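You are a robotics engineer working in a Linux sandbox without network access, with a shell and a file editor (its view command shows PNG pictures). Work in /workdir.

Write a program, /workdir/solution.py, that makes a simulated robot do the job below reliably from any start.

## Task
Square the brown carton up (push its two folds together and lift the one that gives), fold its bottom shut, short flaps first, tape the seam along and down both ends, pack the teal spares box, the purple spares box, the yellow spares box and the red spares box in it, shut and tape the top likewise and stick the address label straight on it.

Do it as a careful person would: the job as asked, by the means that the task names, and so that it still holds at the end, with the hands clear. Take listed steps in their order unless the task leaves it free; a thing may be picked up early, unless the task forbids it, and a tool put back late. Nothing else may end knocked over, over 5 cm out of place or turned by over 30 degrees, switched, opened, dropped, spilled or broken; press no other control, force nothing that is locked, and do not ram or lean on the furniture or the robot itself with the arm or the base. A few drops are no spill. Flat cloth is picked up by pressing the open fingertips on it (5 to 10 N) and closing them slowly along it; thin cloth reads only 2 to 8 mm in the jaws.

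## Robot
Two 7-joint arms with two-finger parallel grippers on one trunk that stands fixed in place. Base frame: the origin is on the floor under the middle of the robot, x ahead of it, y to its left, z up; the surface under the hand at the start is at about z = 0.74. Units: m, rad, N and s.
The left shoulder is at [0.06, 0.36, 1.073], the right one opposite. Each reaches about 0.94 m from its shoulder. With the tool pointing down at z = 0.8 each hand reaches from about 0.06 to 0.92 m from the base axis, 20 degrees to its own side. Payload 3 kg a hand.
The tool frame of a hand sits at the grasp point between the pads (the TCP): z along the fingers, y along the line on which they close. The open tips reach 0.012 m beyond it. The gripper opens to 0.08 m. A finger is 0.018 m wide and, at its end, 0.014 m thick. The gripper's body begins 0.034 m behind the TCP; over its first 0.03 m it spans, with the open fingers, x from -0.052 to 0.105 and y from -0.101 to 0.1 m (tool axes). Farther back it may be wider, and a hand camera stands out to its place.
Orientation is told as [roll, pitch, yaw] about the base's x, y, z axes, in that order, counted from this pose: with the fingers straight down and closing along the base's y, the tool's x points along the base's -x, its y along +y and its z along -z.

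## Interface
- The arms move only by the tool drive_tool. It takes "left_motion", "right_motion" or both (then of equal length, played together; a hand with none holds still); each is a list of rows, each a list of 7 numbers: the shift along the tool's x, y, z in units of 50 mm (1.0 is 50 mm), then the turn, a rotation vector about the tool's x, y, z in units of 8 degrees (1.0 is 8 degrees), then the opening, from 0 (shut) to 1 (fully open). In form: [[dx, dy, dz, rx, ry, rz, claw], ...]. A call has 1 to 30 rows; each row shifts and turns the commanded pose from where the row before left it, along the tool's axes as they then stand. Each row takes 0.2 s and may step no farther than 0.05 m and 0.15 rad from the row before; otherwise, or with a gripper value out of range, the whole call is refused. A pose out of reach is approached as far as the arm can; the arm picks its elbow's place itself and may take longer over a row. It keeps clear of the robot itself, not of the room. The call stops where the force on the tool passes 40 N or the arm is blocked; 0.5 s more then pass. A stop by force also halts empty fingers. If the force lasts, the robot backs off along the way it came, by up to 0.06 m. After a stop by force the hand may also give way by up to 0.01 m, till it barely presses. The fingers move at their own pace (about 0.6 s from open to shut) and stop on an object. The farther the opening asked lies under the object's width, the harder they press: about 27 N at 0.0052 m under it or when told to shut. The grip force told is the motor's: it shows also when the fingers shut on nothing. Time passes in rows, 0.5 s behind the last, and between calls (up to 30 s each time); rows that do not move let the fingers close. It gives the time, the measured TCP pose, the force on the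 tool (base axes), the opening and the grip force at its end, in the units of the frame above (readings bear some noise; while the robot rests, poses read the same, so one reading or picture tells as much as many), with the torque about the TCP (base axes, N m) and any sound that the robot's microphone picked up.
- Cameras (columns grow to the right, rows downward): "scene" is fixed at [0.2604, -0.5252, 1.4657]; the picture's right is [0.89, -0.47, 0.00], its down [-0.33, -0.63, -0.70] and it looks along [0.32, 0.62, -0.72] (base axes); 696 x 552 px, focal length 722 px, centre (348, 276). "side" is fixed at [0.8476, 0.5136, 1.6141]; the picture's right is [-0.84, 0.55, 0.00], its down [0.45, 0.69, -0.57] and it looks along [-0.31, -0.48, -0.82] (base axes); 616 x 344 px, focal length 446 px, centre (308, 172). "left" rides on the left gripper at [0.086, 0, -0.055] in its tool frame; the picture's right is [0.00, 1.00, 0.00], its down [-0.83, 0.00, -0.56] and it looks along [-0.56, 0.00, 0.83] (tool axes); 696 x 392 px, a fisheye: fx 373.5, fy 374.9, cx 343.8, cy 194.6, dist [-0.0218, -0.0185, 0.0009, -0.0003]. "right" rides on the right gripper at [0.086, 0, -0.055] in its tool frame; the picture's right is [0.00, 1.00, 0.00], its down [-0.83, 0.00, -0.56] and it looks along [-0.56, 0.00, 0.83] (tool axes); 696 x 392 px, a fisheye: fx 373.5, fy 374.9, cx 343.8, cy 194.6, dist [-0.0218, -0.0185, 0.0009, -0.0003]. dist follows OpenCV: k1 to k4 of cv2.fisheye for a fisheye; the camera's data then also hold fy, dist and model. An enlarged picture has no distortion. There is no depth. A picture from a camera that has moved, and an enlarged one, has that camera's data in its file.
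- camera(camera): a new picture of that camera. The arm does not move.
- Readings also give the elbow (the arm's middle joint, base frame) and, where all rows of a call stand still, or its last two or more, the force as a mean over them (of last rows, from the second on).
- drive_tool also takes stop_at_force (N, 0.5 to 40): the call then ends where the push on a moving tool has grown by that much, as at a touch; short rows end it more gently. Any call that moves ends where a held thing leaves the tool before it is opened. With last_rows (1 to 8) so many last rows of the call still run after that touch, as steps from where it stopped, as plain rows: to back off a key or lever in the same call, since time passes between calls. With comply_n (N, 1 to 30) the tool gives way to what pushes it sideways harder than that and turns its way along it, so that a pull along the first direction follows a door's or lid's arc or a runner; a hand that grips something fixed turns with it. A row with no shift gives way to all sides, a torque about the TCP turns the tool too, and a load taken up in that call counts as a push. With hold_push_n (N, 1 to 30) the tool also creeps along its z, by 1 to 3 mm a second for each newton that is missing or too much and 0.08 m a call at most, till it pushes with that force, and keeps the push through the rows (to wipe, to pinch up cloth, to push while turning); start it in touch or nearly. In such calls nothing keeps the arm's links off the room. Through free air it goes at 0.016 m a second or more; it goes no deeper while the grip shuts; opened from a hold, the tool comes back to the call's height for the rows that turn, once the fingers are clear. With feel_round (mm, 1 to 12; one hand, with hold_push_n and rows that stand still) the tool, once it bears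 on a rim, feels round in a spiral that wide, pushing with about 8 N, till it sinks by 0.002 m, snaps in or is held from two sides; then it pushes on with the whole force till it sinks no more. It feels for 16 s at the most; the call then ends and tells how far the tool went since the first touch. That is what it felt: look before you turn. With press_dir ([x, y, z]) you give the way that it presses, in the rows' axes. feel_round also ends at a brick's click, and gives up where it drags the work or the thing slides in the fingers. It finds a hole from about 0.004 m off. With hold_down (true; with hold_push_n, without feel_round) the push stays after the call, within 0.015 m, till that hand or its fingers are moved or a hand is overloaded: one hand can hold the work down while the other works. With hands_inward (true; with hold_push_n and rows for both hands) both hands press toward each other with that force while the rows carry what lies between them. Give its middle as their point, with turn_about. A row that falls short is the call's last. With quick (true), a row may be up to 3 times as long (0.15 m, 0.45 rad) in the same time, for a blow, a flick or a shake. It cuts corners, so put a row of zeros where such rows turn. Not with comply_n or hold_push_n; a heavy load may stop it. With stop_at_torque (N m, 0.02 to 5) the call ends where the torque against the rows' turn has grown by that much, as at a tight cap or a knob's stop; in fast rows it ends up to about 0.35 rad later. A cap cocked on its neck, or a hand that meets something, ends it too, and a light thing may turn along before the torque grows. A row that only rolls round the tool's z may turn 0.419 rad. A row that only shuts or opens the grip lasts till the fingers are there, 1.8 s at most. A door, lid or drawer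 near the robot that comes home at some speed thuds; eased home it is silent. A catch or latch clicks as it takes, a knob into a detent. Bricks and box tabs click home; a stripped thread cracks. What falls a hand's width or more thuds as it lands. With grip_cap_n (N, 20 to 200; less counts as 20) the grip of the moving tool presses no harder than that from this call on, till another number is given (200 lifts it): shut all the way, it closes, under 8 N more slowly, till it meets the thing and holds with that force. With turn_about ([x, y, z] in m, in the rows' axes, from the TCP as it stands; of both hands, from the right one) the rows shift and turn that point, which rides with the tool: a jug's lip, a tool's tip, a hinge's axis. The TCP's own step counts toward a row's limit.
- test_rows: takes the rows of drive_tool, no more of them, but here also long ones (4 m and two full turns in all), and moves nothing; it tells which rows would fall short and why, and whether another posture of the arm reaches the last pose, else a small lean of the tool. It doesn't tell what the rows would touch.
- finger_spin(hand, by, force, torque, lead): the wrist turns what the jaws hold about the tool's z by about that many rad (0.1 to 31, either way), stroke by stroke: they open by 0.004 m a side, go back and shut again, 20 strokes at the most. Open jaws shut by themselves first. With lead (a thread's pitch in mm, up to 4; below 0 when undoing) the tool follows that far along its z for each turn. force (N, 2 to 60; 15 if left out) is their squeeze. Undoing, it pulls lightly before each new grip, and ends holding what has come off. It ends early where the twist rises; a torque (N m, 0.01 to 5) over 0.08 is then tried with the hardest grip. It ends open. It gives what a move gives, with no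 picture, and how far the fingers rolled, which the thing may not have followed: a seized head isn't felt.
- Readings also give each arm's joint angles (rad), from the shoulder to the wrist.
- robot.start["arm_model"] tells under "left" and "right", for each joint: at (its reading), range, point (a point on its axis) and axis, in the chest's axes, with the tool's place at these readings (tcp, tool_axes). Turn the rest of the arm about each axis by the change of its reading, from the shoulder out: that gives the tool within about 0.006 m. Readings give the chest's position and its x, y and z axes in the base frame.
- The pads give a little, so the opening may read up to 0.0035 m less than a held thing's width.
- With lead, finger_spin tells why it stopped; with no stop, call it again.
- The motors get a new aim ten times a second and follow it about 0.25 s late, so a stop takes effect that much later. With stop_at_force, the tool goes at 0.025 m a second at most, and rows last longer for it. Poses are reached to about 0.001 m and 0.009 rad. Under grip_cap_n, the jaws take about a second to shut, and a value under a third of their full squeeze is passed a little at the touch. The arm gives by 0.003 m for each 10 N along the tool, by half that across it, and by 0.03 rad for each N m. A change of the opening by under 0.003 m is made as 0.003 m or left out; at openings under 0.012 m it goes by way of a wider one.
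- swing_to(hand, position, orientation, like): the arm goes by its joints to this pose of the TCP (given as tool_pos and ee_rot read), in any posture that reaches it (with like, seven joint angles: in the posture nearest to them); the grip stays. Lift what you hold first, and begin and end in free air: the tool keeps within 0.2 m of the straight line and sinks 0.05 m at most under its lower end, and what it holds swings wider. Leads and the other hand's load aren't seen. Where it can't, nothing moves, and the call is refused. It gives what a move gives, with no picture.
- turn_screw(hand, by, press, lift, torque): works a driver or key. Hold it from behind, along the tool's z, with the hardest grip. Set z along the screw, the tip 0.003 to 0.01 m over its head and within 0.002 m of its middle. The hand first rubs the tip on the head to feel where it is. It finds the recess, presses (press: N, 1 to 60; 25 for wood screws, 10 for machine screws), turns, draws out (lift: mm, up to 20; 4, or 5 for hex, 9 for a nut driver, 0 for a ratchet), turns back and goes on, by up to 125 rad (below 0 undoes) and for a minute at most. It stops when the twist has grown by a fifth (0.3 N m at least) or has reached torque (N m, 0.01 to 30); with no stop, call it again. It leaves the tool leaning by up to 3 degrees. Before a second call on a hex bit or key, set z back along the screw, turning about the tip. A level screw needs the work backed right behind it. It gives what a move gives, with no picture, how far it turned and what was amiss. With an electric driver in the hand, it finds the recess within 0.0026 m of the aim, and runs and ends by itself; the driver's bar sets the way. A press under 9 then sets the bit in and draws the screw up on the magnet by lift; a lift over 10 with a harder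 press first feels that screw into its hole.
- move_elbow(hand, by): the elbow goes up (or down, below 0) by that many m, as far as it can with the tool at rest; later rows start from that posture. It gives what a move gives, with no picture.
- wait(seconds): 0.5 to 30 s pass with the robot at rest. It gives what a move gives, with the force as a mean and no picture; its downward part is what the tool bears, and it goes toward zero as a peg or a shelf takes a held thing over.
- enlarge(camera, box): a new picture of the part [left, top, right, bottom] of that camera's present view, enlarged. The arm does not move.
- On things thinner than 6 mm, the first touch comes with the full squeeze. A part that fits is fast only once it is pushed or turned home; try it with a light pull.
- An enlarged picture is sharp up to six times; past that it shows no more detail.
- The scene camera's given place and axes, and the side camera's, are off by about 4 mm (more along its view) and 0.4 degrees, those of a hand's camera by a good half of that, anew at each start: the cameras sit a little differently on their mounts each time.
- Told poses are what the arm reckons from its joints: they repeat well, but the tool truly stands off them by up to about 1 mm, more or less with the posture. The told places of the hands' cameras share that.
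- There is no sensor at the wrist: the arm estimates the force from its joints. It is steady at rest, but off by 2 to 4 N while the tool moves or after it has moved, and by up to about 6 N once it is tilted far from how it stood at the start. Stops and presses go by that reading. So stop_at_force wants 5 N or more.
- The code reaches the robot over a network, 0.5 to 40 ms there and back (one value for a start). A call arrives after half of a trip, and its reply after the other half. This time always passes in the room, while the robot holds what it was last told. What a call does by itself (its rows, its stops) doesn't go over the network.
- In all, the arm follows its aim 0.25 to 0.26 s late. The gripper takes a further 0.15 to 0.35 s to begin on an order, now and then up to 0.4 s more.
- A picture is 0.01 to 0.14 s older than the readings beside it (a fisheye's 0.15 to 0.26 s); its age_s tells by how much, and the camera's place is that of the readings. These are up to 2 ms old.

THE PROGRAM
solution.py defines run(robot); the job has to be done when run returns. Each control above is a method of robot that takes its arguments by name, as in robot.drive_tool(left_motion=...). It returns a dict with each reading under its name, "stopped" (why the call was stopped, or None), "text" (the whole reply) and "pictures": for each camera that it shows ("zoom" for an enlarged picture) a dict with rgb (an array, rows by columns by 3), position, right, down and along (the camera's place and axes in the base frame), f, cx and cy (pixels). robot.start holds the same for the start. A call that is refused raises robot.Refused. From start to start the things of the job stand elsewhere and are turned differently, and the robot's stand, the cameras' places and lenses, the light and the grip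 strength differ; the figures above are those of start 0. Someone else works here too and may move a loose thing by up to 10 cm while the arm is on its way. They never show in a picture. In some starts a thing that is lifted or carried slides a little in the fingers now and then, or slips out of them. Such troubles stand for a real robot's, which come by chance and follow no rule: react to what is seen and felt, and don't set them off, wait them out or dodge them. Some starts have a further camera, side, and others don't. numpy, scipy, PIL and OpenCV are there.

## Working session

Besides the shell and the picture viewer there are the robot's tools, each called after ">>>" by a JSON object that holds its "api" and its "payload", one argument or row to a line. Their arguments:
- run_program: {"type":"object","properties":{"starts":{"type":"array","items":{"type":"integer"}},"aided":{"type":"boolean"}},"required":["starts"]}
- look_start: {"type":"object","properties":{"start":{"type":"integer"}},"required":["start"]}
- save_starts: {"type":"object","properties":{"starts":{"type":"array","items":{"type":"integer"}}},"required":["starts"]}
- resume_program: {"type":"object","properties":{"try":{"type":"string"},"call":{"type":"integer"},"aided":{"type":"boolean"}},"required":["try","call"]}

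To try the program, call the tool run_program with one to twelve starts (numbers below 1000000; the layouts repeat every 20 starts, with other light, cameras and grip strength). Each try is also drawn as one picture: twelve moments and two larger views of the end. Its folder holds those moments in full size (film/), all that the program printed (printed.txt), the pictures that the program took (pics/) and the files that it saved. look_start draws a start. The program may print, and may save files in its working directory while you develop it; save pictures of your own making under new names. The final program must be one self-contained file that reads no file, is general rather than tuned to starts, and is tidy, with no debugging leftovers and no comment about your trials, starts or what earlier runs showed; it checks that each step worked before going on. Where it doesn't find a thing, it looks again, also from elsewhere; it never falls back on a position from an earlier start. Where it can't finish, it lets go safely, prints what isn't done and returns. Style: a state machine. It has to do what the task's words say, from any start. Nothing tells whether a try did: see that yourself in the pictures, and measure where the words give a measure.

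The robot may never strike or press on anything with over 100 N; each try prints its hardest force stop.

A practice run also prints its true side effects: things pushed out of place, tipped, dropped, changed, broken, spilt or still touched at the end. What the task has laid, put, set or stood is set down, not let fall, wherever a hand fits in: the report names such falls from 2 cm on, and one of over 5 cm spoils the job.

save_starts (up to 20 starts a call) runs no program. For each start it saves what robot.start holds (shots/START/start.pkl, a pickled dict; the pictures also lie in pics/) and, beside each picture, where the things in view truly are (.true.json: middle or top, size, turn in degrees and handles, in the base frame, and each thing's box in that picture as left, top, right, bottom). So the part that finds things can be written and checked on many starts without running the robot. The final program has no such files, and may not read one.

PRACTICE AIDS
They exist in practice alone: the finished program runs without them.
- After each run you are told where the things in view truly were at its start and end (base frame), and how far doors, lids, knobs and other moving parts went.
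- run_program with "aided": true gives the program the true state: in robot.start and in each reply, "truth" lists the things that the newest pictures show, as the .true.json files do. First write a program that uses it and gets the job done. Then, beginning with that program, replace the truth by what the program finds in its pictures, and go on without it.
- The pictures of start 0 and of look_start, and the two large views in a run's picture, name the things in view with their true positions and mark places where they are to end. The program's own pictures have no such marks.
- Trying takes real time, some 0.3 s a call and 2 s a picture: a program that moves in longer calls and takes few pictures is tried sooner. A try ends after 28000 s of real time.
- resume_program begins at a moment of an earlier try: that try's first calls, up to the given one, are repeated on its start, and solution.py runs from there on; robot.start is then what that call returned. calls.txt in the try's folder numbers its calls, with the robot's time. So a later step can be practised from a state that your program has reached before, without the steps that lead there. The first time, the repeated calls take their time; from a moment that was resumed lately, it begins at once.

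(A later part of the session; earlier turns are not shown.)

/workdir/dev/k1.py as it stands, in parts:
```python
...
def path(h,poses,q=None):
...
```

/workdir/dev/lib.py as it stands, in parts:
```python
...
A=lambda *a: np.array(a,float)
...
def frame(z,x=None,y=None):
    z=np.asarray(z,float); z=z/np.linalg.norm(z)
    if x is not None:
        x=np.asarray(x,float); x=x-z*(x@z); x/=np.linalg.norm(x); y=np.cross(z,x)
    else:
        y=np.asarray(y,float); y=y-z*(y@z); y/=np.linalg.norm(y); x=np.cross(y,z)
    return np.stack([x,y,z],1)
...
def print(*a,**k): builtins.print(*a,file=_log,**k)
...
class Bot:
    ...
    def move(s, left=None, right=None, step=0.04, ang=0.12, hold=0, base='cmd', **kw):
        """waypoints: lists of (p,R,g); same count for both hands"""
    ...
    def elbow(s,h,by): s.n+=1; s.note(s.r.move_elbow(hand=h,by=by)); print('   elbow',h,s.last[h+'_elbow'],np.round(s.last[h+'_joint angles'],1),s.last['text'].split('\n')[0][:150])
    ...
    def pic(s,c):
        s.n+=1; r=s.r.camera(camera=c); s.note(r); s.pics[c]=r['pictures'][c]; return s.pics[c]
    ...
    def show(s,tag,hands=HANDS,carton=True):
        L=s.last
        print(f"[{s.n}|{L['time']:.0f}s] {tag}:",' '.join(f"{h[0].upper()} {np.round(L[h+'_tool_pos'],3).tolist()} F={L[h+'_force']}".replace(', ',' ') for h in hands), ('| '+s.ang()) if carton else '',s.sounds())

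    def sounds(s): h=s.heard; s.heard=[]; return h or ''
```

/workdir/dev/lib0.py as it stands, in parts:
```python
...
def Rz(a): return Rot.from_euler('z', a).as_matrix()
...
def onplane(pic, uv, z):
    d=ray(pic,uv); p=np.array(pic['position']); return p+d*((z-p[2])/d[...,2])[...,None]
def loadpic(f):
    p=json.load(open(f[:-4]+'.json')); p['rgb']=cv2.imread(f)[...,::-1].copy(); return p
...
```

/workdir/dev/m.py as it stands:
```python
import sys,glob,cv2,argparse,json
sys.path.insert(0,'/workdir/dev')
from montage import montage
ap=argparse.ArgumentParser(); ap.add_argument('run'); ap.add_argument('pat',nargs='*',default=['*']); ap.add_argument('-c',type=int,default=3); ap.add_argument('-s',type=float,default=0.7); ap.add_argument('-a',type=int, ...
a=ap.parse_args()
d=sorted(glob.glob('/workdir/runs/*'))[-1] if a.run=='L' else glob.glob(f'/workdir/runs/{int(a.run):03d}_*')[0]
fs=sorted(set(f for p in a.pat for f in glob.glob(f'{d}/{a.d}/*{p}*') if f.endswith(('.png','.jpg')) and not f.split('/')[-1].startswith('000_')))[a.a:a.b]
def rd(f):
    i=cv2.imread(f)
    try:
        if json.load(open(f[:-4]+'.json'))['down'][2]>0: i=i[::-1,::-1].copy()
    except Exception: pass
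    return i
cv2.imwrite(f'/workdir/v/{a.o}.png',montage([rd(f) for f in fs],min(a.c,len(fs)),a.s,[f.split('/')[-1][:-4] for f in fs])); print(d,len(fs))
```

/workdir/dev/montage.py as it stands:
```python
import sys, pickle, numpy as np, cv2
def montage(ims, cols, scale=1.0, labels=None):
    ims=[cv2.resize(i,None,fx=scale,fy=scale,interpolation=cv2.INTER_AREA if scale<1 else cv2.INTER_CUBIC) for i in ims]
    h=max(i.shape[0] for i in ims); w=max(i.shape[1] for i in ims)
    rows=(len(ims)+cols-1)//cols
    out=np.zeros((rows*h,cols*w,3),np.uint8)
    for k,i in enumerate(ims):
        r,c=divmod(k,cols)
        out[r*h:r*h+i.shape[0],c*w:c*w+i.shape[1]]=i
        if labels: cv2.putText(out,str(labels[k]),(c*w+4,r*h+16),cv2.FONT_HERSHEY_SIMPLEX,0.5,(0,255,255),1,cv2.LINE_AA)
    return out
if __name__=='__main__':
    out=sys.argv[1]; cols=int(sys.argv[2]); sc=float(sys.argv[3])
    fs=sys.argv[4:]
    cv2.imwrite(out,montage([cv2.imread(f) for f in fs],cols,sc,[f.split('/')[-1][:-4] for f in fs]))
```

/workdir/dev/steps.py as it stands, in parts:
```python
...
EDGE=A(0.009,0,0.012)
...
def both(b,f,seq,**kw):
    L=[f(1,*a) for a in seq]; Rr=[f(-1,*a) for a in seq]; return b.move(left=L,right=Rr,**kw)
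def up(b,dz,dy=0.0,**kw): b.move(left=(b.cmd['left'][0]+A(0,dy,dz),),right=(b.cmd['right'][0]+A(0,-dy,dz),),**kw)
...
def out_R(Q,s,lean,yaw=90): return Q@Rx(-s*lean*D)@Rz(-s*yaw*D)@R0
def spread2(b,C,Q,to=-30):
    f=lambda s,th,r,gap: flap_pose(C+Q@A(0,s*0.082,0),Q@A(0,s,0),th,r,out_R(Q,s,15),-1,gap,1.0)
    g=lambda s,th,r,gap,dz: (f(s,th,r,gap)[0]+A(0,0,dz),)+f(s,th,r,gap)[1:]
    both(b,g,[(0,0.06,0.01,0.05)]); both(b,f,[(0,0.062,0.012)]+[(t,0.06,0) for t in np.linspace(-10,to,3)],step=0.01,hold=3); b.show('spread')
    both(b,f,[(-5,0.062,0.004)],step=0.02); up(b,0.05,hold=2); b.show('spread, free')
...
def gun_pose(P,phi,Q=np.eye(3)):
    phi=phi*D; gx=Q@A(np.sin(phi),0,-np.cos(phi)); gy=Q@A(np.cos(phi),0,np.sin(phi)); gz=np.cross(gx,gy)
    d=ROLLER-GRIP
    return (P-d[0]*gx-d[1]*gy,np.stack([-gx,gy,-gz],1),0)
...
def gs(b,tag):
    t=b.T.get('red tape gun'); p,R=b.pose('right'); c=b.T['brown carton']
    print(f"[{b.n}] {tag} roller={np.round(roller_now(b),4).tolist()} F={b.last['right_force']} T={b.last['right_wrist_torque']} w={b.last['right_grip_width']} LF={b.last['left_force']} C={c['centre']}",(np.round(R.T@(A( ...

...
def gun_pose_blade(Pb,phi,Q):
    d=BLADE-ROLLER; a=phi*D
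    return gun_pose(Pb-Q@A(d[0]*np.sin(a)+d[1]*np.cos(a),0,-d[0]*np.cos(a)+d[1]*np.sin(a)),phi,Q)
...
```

View /workdir/v/m.png

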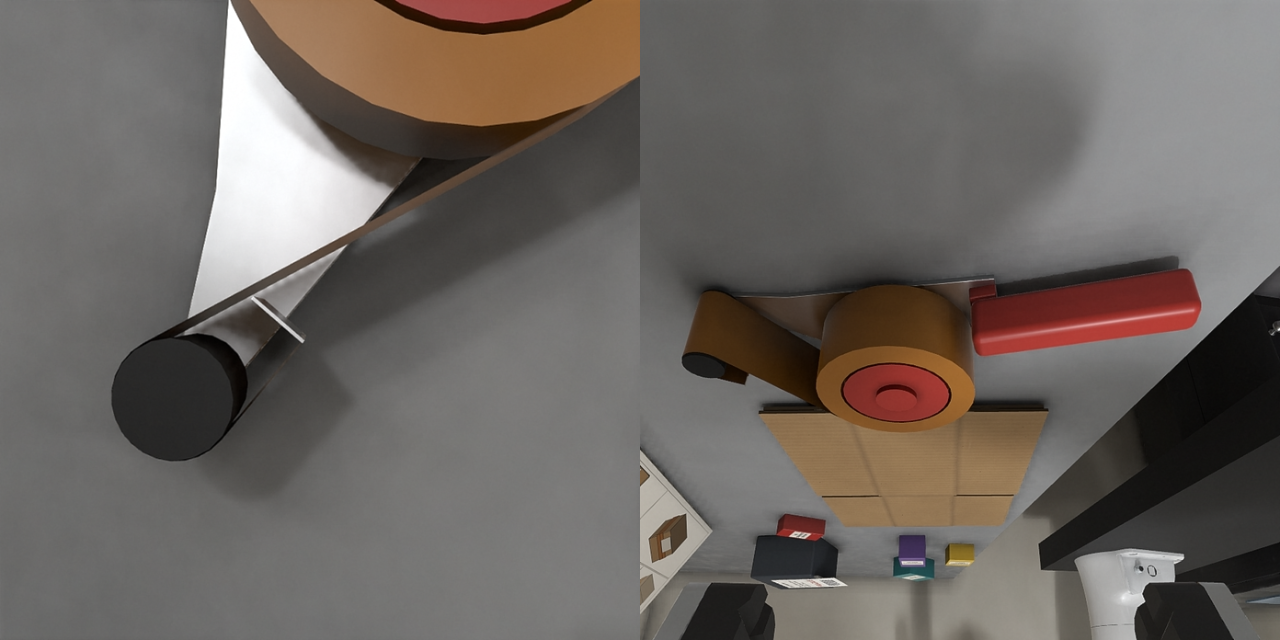

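```bash
cd /workdir; python3 - <<'EOF'
import sys,glob; sys.path.insert(0,'/workdir/dev')
from lib import *
G=A(0.543,-0.322,0.769); Qg=Rz(22*D); p=loadpic('runs/004_start0/pics/003_zoom.png'); k=640/696
def g(u,v,z): return np.round((Qg.T@(onplane(p,A(u,v)/k,z)-G))[:2]*1000,1)
print('cam',np.round(Qg.T@(A(*p['position'])-G),3))
for z in (0.7415,0.743):
  print('plate',z,[g(u,v,z).tolist() for u,v in((420,158),(368,225),(300,308),(248,368),(190,316),(216,190),(230,5))])
for z in (0.793,0.796):
  print('top',z,'roller',[g(u,v,z).tolist() for u,v in((112,398),(234,398),(173,337),(173,460))],'blade',g(303,340,z),g(253,298,z),'roll',[g(u,v,z).tolist() for u,v in((232,0),(300,72),(480,127),(590,105))])
EOF
```

```text
cam [ 0.123 -0.021  0.25 ]
plate 0.7415 [[84.5, 3.6], [99.8, -8.6], [119.2, -25.0], [133.7, -37.9], [121.2, -51.9], [91.8, -45.0], [51.0, -41.0]]
plate 0.743 [[84.7, 3.4], [99.9, -8.7], [119.3, -25.0], [133.6, -37.8], [121.2, -51.7], [91.9, -44.8], [51.4, -40.9]]
top 0.793 roller [[137.6, -62.2], [137.6, -37.6], [125.5, -49.6], [150.2, -50.2]] blade [126.1 -23.6] [118.  -33.5] roll [[63.4, -36.8], [76.1, -24.1], [86.0, 10.5], [82.0, 31.4]]
top 0.796 roller [[137.4, -61.7], [137.4, -37.3], [125.5, -49.2], [149.8, -49.8]] blade [126.1 -23.5] [118.  -33.3] roll [[64.2, -36.6], [76.7, -24.0], [86.4, 10.1], [82.5, 30.7]]
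```

```bash
cd /workdir; cat > dev/exp.py <<'EOF'
from steps import *
def main(b):
    C,Q=A(0.532,-0.089,0.9235),Rz(27*D); r=0.0125; hw=0.1138; b.grip['right']=0
    W=lambda x,y,z: C+Q@A(x,y,z)
    def go(pts,tag,step=0.008): b.move(right=[gun_pose(W(x,0,z),phi,Q) for x,z,phi in pts],step=step,ang=0.06,hold=2); gs(b,tag)
    def gb(e,z,phi): b.move(right=[gun_pose_blade(W(-hw+e,0,z+0.025),phi,Q)],step=0.004,ang=0.03,hold=2); gs(b,(e,z,phi))
    b.cmd['right']=gun_pose(W(-hw-r+0.006,0,-0.008),62,Q)[:2]
    go([(-hw-r+0.006,-0.055,62)],'down')
    go([(-hw-r-0.001,-0.055,62)],'rel'); gb(-0.002,-0.055,36)
    for e in (0,0.002,0.004,0.006,0.008,0.011): gb(e,-0.055,36)
    for z in (-0.06,-0.065): gb(0.008,z,36)
    for k in range(1,5): go([(-hw-r-0.02,-0.055+0.05*(k-1),36)],'off')
EOF
```

```text
(no output)
```

>>> {"api": "resume_program", "payload": {
  "try": "052_start19",
  "call": 70,
  "aided": true
}}

```text
start 19: the program ran to its end; ended at 265 s after 15 calls; force stops 0; side effects: spares front bottom is still touched; sc gun is still touched; picture: runs/055_start19/film.png
truly, at the start (base frame, m): brown carton middle [0.573, -0.035, 0.742], turned -90.0 degrees; teal spares box middle [0.604, 0.352, 0.76], turned 169.0 degrees; brown carton inside top [0.528, -0.035, 0.823], turned -90.0 degrees; purple spares box middle [0.569, 0.201, 0.761], turned 141.0 degrees; yellow spares box middle [0.436, 0.169, 0.756], turned 78.0 degrees; red spares box middle [0.763, 0.076, 0.752], turned 166.0 degrees; address label middle [0.73, 0.215, 0.815], turned -90.0 degrees; brown carton back wall middle [0.573, -0.195, 0.751], turned to 178.0 degrees (shut 90.0, open 0.0); brown carton back top flap middle [0.664, -0.195, 0.751],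 turned to 0.0 degrees (shut 90.0, open 0.0); brown carton back bottom flap middle [0.482, -0.195, 0.751], turned to 0.0 degrees (shut 90.0, open 0.0); brown carton front top flap middle [0.664, -0.035, 0.742], turned to 0.0 degrees (shut 90.0, open 0.0); brown carton left wall middle [0.573, -0.005, 0.748], turned to 2.0 degrees (shut 90.0, open 0.0); brown carton left top flap middle [0.66, -0.005, 0.748], turned to 0.0 degrees (shut 90.0, open 0.0); red tape gun middle [0.604, -0.441, 0.769], turned 10.0 degrees; brown carton front bottom flap middle [0.482, -0.035, 0.742], turned to 0.0 degrees (shut 90.0, open 0.0); brown carton left bottom flap middle [0.486, -0.005, 0.748], turned to 0.0 degrees (shut 90.0, open 0.0)
truly, at the end (base frame, m): brown carton middle [0.498, -0.017, 0.871], turned -153.0 degrees; teal spares box middle [0.604, 0.352, 0.76], turned 169.0 degrees; brown carton inside top [0.535, -0.09, 0.916], turned -153.0 degrees; purple spares box middle [0.569, 0.201, 0.761], turned 141.0 degrees; yellow spares box middle [0.436, 0.169, 0.756], turned 78.0 degrees; red spares box middle [0.763, 0.076, 0.752], turned 166.0 degrees; address label middle [0.73, 0.215, 0.815], turned -90.0 degrees; brown carton front bottom flap middle [0.516, -0.053, 0.922], turned to 90.3 degrees (shut 90.0, open 0.0); red tape gun middle [0.362, -0.177, 1.163], turned 25.0 degrees; brown carton left bottom flap middle [0.595, -0.058, 0.918], turned to 90.1 degrees (shut 90.0, open 0.0); brown carton right bottom flap middle [0.469, -0.125, 0.918], turned to 90.1 degrees (shut 90.0, open 0.0); brown carton back bottom flap middle [0.548, -0.129, 0.922], turned to 90.1 degrees (shut 90.0, open 0.0); brown carton left wall middle [0.632, -0.04, 0.871], turned to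 87.7 degrees (shut 90.0, open 0.0); brown carton right wall middle [0.433, -0.143, 0.871], turned to 87.7 degrees (shut 90.0, open 0.0); brown carton back wall middle [0.567, -0.166, 0.871], turned to 92.3 degrees (shut 90.0, open 0.0); brown carton front top flap middle [0.497, -0.017, 0.78], turned to -0.5 degrees (shut 90.0, open 0.0)
truly, parts that move: brown carton back wall turns from 90 (shut) to 0 (open) degrees: 178 at the start, 92.3 to 178 on the way, 92.3 at the end; brown carton back top flap turns from 90 (shut) to 0 (open) degrees: 0 at the start, 0 to 0 on the way, 0 at the end; brown carton back bottom flap turns from 90 (shut) to 0 (open) degrees: 0 at the start, 0 to 90.3 on the way, 90.1 at the end; brown carton front top flap turns from 90 (shut) to 0 (open) degrees: 0 at the start, -0.7 to 0 on the way, -0.5 at the end; brown carton left wall turns from 90 (shut) to 0 (open) degrees: 2 at the start, 2 to 87.7 on the way, 87.7 at the end; brown carton left top flap turns from 90 (shut) to 0 (open) degrees: 0 at the start, 0 to 0 on the way, 0 at the end; brown carton front bottom flap turns from 90 (shut) to 0 (open) degrees: 0 at the start, 0 to 90.3 on the way, 90.3 at the end; brown carton left bottom flap turns from 90 (shut) to 0 (open) degrees: 0 at the start, 0 to 90.1 on the way, 90.1 at the end
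```

```bash
cd /workdir; dev/L | cut -c1-200; python3 - <<'EOF'
import glob,re
for k in range(20):
    import pickle; s=pickle.load(open(f'/workdir/shots/{k}/start.pkl','rb'))
    if k==0: print([x for x in s.keys()]); print(s['text'][-700:])
EOF
```

```text
== /workdir/runs/055_start19
[1] down roller=[0.4192, -0.1441, 0.8664] F=[-3.9, -1.6, -2.7] T=[-0.24, 0.96, -0.01] w=0.0222 LF=[-2.9, -1.3, 27.7] C=[0.496, -0.018, 0.871] [-60.0, 16.0, 0.0] ['rip', 'rip']
[2] rel roller=[0.4184, -0.1457, 0.8703] F=[1.5, 0.7, -2.8] T=[-0.01, 0.31, -0.06] w=0.0222 LF=[-3.2, -1.4, 27.7] C=[0.496, -0.018, 0.871] [-60.0, 16.0, 1.0] 
[3] (-0.002, -0.055, 36) roller=[0.4164, -0.1465, 0.8718] F=[1.3, 1.4, -3.3] T=[-0.02, 0.26, 0.01] w=0.0222 LF=[-3.0, -1.7, 27.7] C=[0.496, -0.018, 0.871] [-59.0, 16.0, 1.0] 
[4] (0, -0.055, 36) roller=[0.4172, -0.1461, 0.8717] F=[0.2, 1.3, -3.0] T=[-0.08, 0.4, -0.05] w=0.0222 LF=[-3.0, -1.5, 27.8] C=[0.497, -0.018, 0.871] [-60.0, 16.0, -0.0] ['snap']
[5] (0.002, -0.055, 36) roller=[0.417, -0.1464, 0.8708] F=[-2.3, 1.2, -0.9] T=[-0.39, 0.58, -0.08] w=0.0222 LF=[-2.4, -1.7, 27.6] C=[0.497, -0.018, 0.871] [-60.0, 16.0, 0.0] 
[6] (0.004, -0.055, 36) roller=[0.4169, -0.1462, 0.8705] F=[-3.4, 0.2, -1.1] T=[-0.5, 0.79, -0.1] w=0.0222 LF=[-2.4, -1.6, 27.6] C=[0.497, -0.018, 0.871] [-60.0, 16.0, 0.0] 
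[7] (0.006, -0.055, 36) roller=[0.4171, -0.1458, 0.8695] F=[-4.5, -1.0, -2.0] T=[-0.38, 0.96, -0.13] w=0.0222 LF=[-2.4, -1.6, 27.5] C=[0.497, -0.018, 0.871] [-59.0, 16.0, 0.0] 
[8] (0.008, -0.055, 36) roller=[0.4179, -0.1449, 0.8696] F=[-8.1, -2.0, 0.8] T=[-0.36, 1.11, -0.22] w=0.0224 LF=[-1.3, -1.9, 27.0] C=[0.497, -0.018, 0.871] [-60.0, 15.0, 0.0] 
[9] (0.011, -0.055, 36) roller=[0.4199, -0.1433, 0.8703] F=[-8.3, -2.6, 3.3] T=[-0.54, 1.05, -0.15] w=0.0224 LF=[-0.2, -1.6, 26.4] C=[0.497, -0.017, 0.871] [-60.0, 15.0, -0.0] 
[10] (0.008, -0.06, 36) roller=[0.4191, -0.1454, 0.8666] F=[-8.2, -2.1, 5.9] T=[-0.45, 0.83, -0.06] w=0.0224 LF=[0.0, -1.5, 26.4] C=[0.497, -0.017, 0.871] [-60.0, 15.0, 0.0] 
[11] (0.008, -0.065, 36) roller=[0.4172, -0.1455, 0.8616] F=[-10.7, -4.3, 7.4] T=[-0.48, 0.9, -0.1] w=0.0227 LF=[0.2, -1.0, 26.2] C=[0.497, -0.017, 0.871] [-60.0, 15.0, -1.0] 
[12] off roller=[0.4016, -0.1533, 0.8707] F=[2.0, 3.0, -3.4] T=[0.08, 0.22, 0.05] w=0.0226 LF=[-1.5, 0.1, 27.2] C=[0.497, -0.017, 0.871] [-59.0, 15.0, -1.0] 
[13] off roller=[0.4014, -0.1542, 0.9205] F=[2.6, 1.8, -3.1] T=[0.09, 0.2, 0.04] w=0.0226 LF=[-1.2, -0.6, 26.7] C=[0.498, -0.017, 0.871] [-60.0, 14.0, -1.0] 
[14] off roller=[0.4019, -0.1548, 0.9716] F=[1.7, 2.4, -3.9] T=[0.16, 0.26, 0.03] w=0.0226 LF=[-1.5, -0.3, 27.0] C=[0.498, -0.017, 0.871] [-60.0, 14.0, -1.0] 
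[15] off roller=[0.4009, -0.1542, 1.0214] F=[0.8, 2.7, -2.0] T=[-0.02, 0.24, 0.02] w=0.0226 LF=[-1.4, -0.5, 27.0] C=[0.498, -0.017, 0.871] [-60.0, 15.0, -2.0] 
['stopped', 'text', 'time', 'left_tool_pos', 'left_ee_rot', 'left_force', 'left_wrist_torque', 'left_grip_width', 'left_gripper_force', 'left_joint angles', 'left_elbow', 'right_tool_pos', 'right_ee_rot', 'right_force', 'right_wrist_torque', 'right_grip_width', 'right_gripper_force', 'right_joint angles', 'right_elbow', 'chest position', 'chest axes', 'pictures', 'arm_model']
0.0
left_tool_pos: [0.4149, 0.3737, 1.0771]
left_ee_rot: [0.0, 0.0, -0.002]
left_force: [0.0, 0.0, 0.0]
left_wrist_torque: [0.0, 0.0, 0.0]
left_grip_width: 0.08
left_gripper_force: 0.0
left_joint angles: [0.005, -0.611, -0.04, 2.637, -0.026, 1.115, -0.017]
left_elbow: [-0.0539, 0.3639, 1.3789]
right_tool_pos: [0.5559, -0.0102, 1.0318]
right_ee_rot: [0.0, 0.0, 0.0]
right_force: [0.0, 0.0, 0.0]
right_wrist_torque: [0.0, 0.0, 0.0]
right_grip_width: 0.08
right_gripper_force: 0.1
right_joint angles: [0.525, 0.211, 0.094, 1.899, -0.024, 1.033, 0.632]
right_elbow: [0.183, -0.2797, 1.365]
chest position: [-0.0001, 0.0001, 1.0731]
chest axes: [[1.0, 0.0004, 0.0], [-0.0004, 1.0, 0.0], [0.0, 0.0, 1.0]]
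```

```bash
cd /workdir; cat >> dev/steps.py <<'EOF'
def side_grip(M,Q,turned,off,half,swing,tau=12*D,g=1.0):
    B=Q@Ry(turned); out=[]
    for s in (1,-1):
        R=B@Ry(swing)@frame(A(0,-s*np.cos(tau),-np.sin(tau)),x=A(0,0,1))
        out.append((M+B@A(off[0],s*half,off[1])-R@EDGE,R,g))
    return out
def tip(b,M0,y0,M1,y1,edge,off,swing,tau=12*D,pre=0.004):
    """quarter turn, near side up. M: walls' middle; edge: (x,z) of the lowest edge"""
    H=0.08375; G=lambda M,y,t,h: side_grip(M,Rz(y),t,off,h,swing*D,tau)
    def run(L,**kw): b.move(left=[p[0] for p in L],right=[p[1] for p in L],**kw)
    run([G(M0+A(0,0,0.06),y0,0,H+0.025),G(M0,y0,0,H+0.025)]); run([G(M0,y0,0,H+0.003)],step=0.01)
    run([G(M0,y0,0,H-pre)],step=0.002,hold=2); b.show('squeezed'); b.pic('scene')
    L=[]
    for u in np.linspace(0,1,19):
        t=u*90*D; M=M0+(M1-M0)*u; M[2]=0.74+0.01+edge[0]*np.sin(t)-edge[1]*np.cos(t)
        L.append(G(M,y0+(y1-y0)*u,t,H-pre))
    run(L,step=0.015,hold=1); b.show('turned')
    run([G(M1,y1,90*D,H-pre)],step=0.003,hold=2); b.show('down'); b.pic('scene')
    run([G(M1,y1,90*D,H+0.025),G(M1+A(0,0,0.06),y1,90*D,H+0.03)],step=0.012,hold=1); b.show('off')
def mid(b):
    for c in ('scene','side'):
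        if 'brown carton back wall' in b.fresh: break
        b.pic(c)
    f=A(*b.T['brown carton']['centre']); k=A(*b.T['brown carton back wall']['centre']); d=f-k
    return (f+k)/2,np.arctan2(-d[0],d[1])
SIZE={'teal':(0.05,0.075,0.04),'purple':(0.046,0.07,0.042),'yellow':(0.048,0.048,0.032),'red':(0.04,0.065,0.025)}
def pack(b,name,C,Q,side,yb,floor,tilt=6*D,yt=0.021):
    t=b.T[name+' spares box']; B=A(*t['centre']); h=SIZE[name][2]
    yaw=t['yaw']*D+np.pi/2; step=np.pi/2 if name=='yellow' else np.pi
    yaw=(yaw+step/2)%step-step/2
    hand=lambda yaw: Rz(yaw)@Ry(-tilt)@R0 if False else Rz(yaw)@Ry(tilt)@R0
    R=hand(yaw); fwd=Rz(yaw)@A(1,0,0); p=B-fwd*(yb-yt); p[2]=0.74+h-0.002
    b.move(left=[(A(p[0],p[1],1.0),R,1.0),(p+A(0,0,0.03),)]); b.move(left=[(p,)],step=0.015); b.move(left=[(p,R,0)],hold=4); print(name,b.last['left_grip_width'])
    y2=np.arctan2(Q[1,0],Q[0,0])+side*np.pi/2; R2=hand(y2); q=C+Q@A(0,side*yt,0); q[2]=max(floor+h-0.002+0.001,0.797)
    b.move(left=[(A(p[0],p[1],1.0),),((A(p[0],p[1],1.0)+A(q[0],q[1],1.0))/2,hand((yaw+y2)/2)),(A(q[0],q[1],1.0),R2)],hold=1)
    b.move(left=[(A(q[0],q[1],0.87),)],step=0.02); b.move(left=[(q,)],step=0.008,hold=2); b.show('in',('left',)); b.pic('scene')
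    b.move(left=[(q,R2,(SIZE[name][0]+0.012)/0.08)],hold=3); b.move(left=[(A(q[0],q[1],1.0),)],step=0.02,hold=1); b.pic('left'); print(b.T[name+' spares box'],b.T['brown carton']['centre'],b.sounds())
EOF
cat > dev/exp.py <<'EOF'
from steps import *
def main(b):
    M,y=mid(b); y=27.5*D; Q=Rz(y); P=A(0.535,-0.09,0)
    b.move(left=[(M+Q@A(0,0.16,0.2),Q@Rx(-30*D)@Rz(60*D)@R0)],right=[(M+Q@A(0,-0.16,0.2),Q@Rx(30*D)@Rz(-60*D)@R0,1.0)])
    tip(b,M,y,P+A(0,0,0.854),27*D,(0.114,-0.1305),(-0.045,0),-35)
    M,_=mid(b)
    l,r=side_grip(M+A(0,0,0.06),Rz(27*D),0,(-0.037,0.045),0.11,-15*D); b.move(left=l,right=r)
    tip(b,M,27*D,P+A(0,0,0.7945),27*D,(0.054,-0.114),(-0.035,0.045),-90,15*D)
    M,_=mid(b); print(M,b.T['brown carton inside']); Q=Rz(27*D); C=A(M[0],M[1],0.845)
    both(b,lambda s:(C+Q@A(0.04,s*0.15,0.16),Q@Rx(-s*35*D)@Rz(s*70*D)@R0),[()])
    b.elbow('left',0.2); b.elbow('right',0.2)
    both(b,lambda s:(C+Q@A(0,s*0.17,0.15),Q@Rx(-s*15*D)@R0),[()])
    both(b,lambda s:(C+Q@A(0,s*0.12,0.15),out_R(Q,s,15)),[()])
    spread2(b,C,Q,-38)
    b.go('right',A(0.45,-0.4,1.05),Q@R0); b.go('left',b.cmd['left'][0]+A(0,0.05,0.05),Q@R0)
    for name,side,yb,floor in (('teal',-1,0.040,0.747),('purple',1,0.042,0.747),('red',-1,0.038,0.787),('yellow',1,0.035,0.789)):
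        pack(b,name,C,Q,side,yb,floor)
EOF
```

```text
(no output)
```

>>> {"api": "resume_program", "payload": {
  "try": "052_start19",
  "call": 93,
  "aided": true
}}

```text
start 19: the program ran to its end; ended at 316 s after 16 calls; force stops 0; side effects: spares is still touched; spares back is still touched; picture: runs/056_start19/film.png
truly, at the start (base frame, m): brown carton middle [0.573, -0.035, 0.742], turned -90.0 degrees; teal spares box middle [0.604, 0.352, 0.76], turned 169.0 degrees; brown carton inside top [0.528, -0.035, 0.823], turned -90.0 degrees; purple spares box middle [0.569, 0.201, 0.761], turned 141.0 degrees; yellow spares box middle [0.436, 0.169, 0.756], turned 78.0 degrees; red spares box middle [0.763, 0.076, 0.752], turned 166.0 degrees; address label middle [0.73, 0.215, 0.815], turned -90.0 degrees; brown carton back wall middle [0.573, -0.195, 0.751], turned to 178.0 degrees (shut 90.0, open 0.0); brown carton back top flap middle [0.664, -0.195, 0.751], turned to 0.0 degrees (shut 90.0, open 0.0); brown carton back bottom flap middle [0.482, -0.195, 0.751], turned to 0.0 degrees (shut 90.0, open 0.0); brown carton front top flap middle [0.664, -0.035, 0.742], turned to 0.0 degrees (shut 90.0, open 0.0); brown carton left wall middle [0.573, -0.005, 0.748], turned to 2.0 degrees (shut 90.0, open 0.0); brown carton left top flap middle [0.66, -0.005, 0.748], turned to 0.0 degrees (shut 90.0, open 0.0); red tape gun middle [0.604, -0.441, 0.769], turned 10.0 degrees; brown carton front bottom flap middle [0.482, -0.035, 0.742], turned to 0.0 degrees (shut 90.0, open 0.0); brown carton left bottom flap middle [0.486, -0.005, 0.748], turned to 0.0 degrees (shut 90.0, open 0.0)
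truly, at the end (base frame, m): brown carton middle [0.494, -0.02, 0.858], turned 26.0 degrees; teal spares box middle [0.604, 0.352, 0.76], turned 169.0 degrees; purple spares box middle [0.569, 0.201, 0.761], turned 141.0 degrees; yellow spares box middle [0.436, 0.169, 0.756], turned 78.0 degrees; red spares box middle [0.763, 0.076, 0.752], turned 166.0 degrees; address label middle [0.73, 0.215, 0.815], turned -90.0 degrees; brown carton back wall middle [0.574, -0.163, 0.858], turned to 92.2 degrees (shut 90.0, open 0.0); brown carton back top flap middle [0.512, -0.197, 0.916], turned to 0.8 degrees (shut 90.0, open 0.0); brown carton front top flap middle [0.433, -0.054, 0.916], turned to 0.5 degrees (shut 90.0, open 0.0); brown carton front bottom flap middle [0.547, -0.037, 0.824], turned to 90.3 degrees (shut 90.0, open 0.0); brown carton right wall middle [0.598, -0.06, 0.944], turned to 87.8 degrees (shut 90.0, open 0.0); brown carton back bottom flap middle [0.589, -0.108, 0.827], turned to 90.0 degrees (shut 90.0, open 0.0); brown carton right top flap middle [0.539, -0.093, 1.0], turned to 0.1 degrees (shut 90.0, open 0.0); brown carton left bottom flap middle [0.524, -0.093, 0.773], turned to 90.0 degrees (shut 90.0, open 0.0); brown carton left wall middle [0.47, -0.123, 0.772], turned to 87.8 degrees (shut 90.0, open 0.0); brown carton left top flap middle [0.411, -0.155, 0.827], turned to 0.1 degrees (shut 90.0, open 0.0)
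truly, parts that move: brown carton back wall turns from 90 (shut) to 0 (open) degrees: 178 at the start, 92.2 to 178 on the way, 92.2 at the end; brown carton back top flap turns from 90 (shut) to 0 (open) degrees: 0 at the start, 0 to 0.8 on the way, 0.8 at the end; brown carton back bottom flap turns from 90 (shut) to 0 (open) degrees: 0 at the start, 0 to 90.1 on the way, 90 at the end; brown carton front top flap turns from 90 (shut) to 0 (open) degrees: 0 at the start, 0 to 1 on the way, 0.5 at the end; brown carton left wall turns from 90 (shut) to 0 (open) degrees: 2 at the start, 2 to 87.8 on the way, 87.8 at the end; brown carton left top flap turns from 90 (shut) to 0 (open) degrees: 0 at the start, 0 to 0.1 on the way, 0.1 at the end; brown carton front bottom flap turns from 90 (shut) to 0 (open) degrees: 0 at the start, 0 to 90.3 on the way, 90.3 at the end; brown carton left bottom flap turns from 90 (shut) to 0 (open) degrees: 0 at the start, 0 to 90 on the way, 90 at the end
```

```bash
cd /workdir; dev/L | cut -c1-260; python3 dev/m.py L -c 4 -s 0.5 -a 1
```

```text
== /workdir/runs/056_start19
[4|294s] squeezed: L [0.45 -0.023 0.866] F=[-3.8 7.0 3.8] R [0.539 -0.196 0.866] F=[7.3 -7.8 1.3] | rw=87.8 lw? bw=92.2 lb=90 rb=90 fb=90.3 bb=90.1 lt? rt=0 ft=0.5 bt=0.8 C=[0.497, -0.016, 0.871] yaw -153.0 tilt 90 
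[6|299s] turned: L [0.488 -0.006 0.905] F=[-4.8 5.8 3.4] R [0.574 -0.18 0.905] F=[6.5 -7.6 -0.1] | rw=87.8 lw=87.8 bw=92.3 lb=90 rb=90 fb=90.3 bb=90 lt? rt=0 ft=0.5 bt=0.8 C=[0.5, -0.017, 0.86] yaw 6.0 tilt 90 
[7|301s] down: L [0.488 -0.007 0.898] F=[-4.9 5.2 10.2] R [0.575 -0.181 0.897] F=[4.7 -9.6 5.1] | rw=87.8 lw=87.8 bw=92.3 lb=90 rb=90 fb=90.3 bb=90 lt? rt=0 ft=0.5 bt=0.8 C=[0.5, -0.018, 0.854] yaw -41.0 tilt 91 
[9|303s] off: L [0.474 0.021 0.956] F=[0.8 -4.4 1.4] R [0.588 -0.206 0.956] F=[1.2 2.3 0.3] | rw=87.8 lw? bw=92.2 lb=90 rb=90 fb=90.3 bb=90 lt? rt=0 ft=0.5 bt=0.8 C=[0.5, -0.017, 0.854] yaw -64.0 tilt 92 
[13|313s] squeezed: L [0.466 -0.017 0.899] F=[-5.0 9.8 7.6] R [0.554 -0.192 0.9] F=[6.8 -8.8 5.6] | rw=87.8 lw? bw=92.3 lb=90 rb=90 fb=90.3 bb=90 lt? rt=0 ft=0.5 bt=0.8 C=[0.5, -0.017, 0.854] yaw -64.0 tilt 92 
STOP stopped in row 11 (left hand): the arm was blocked (forearm on something outside); the com
HALT
/workdir/runs/056_start19 3
```

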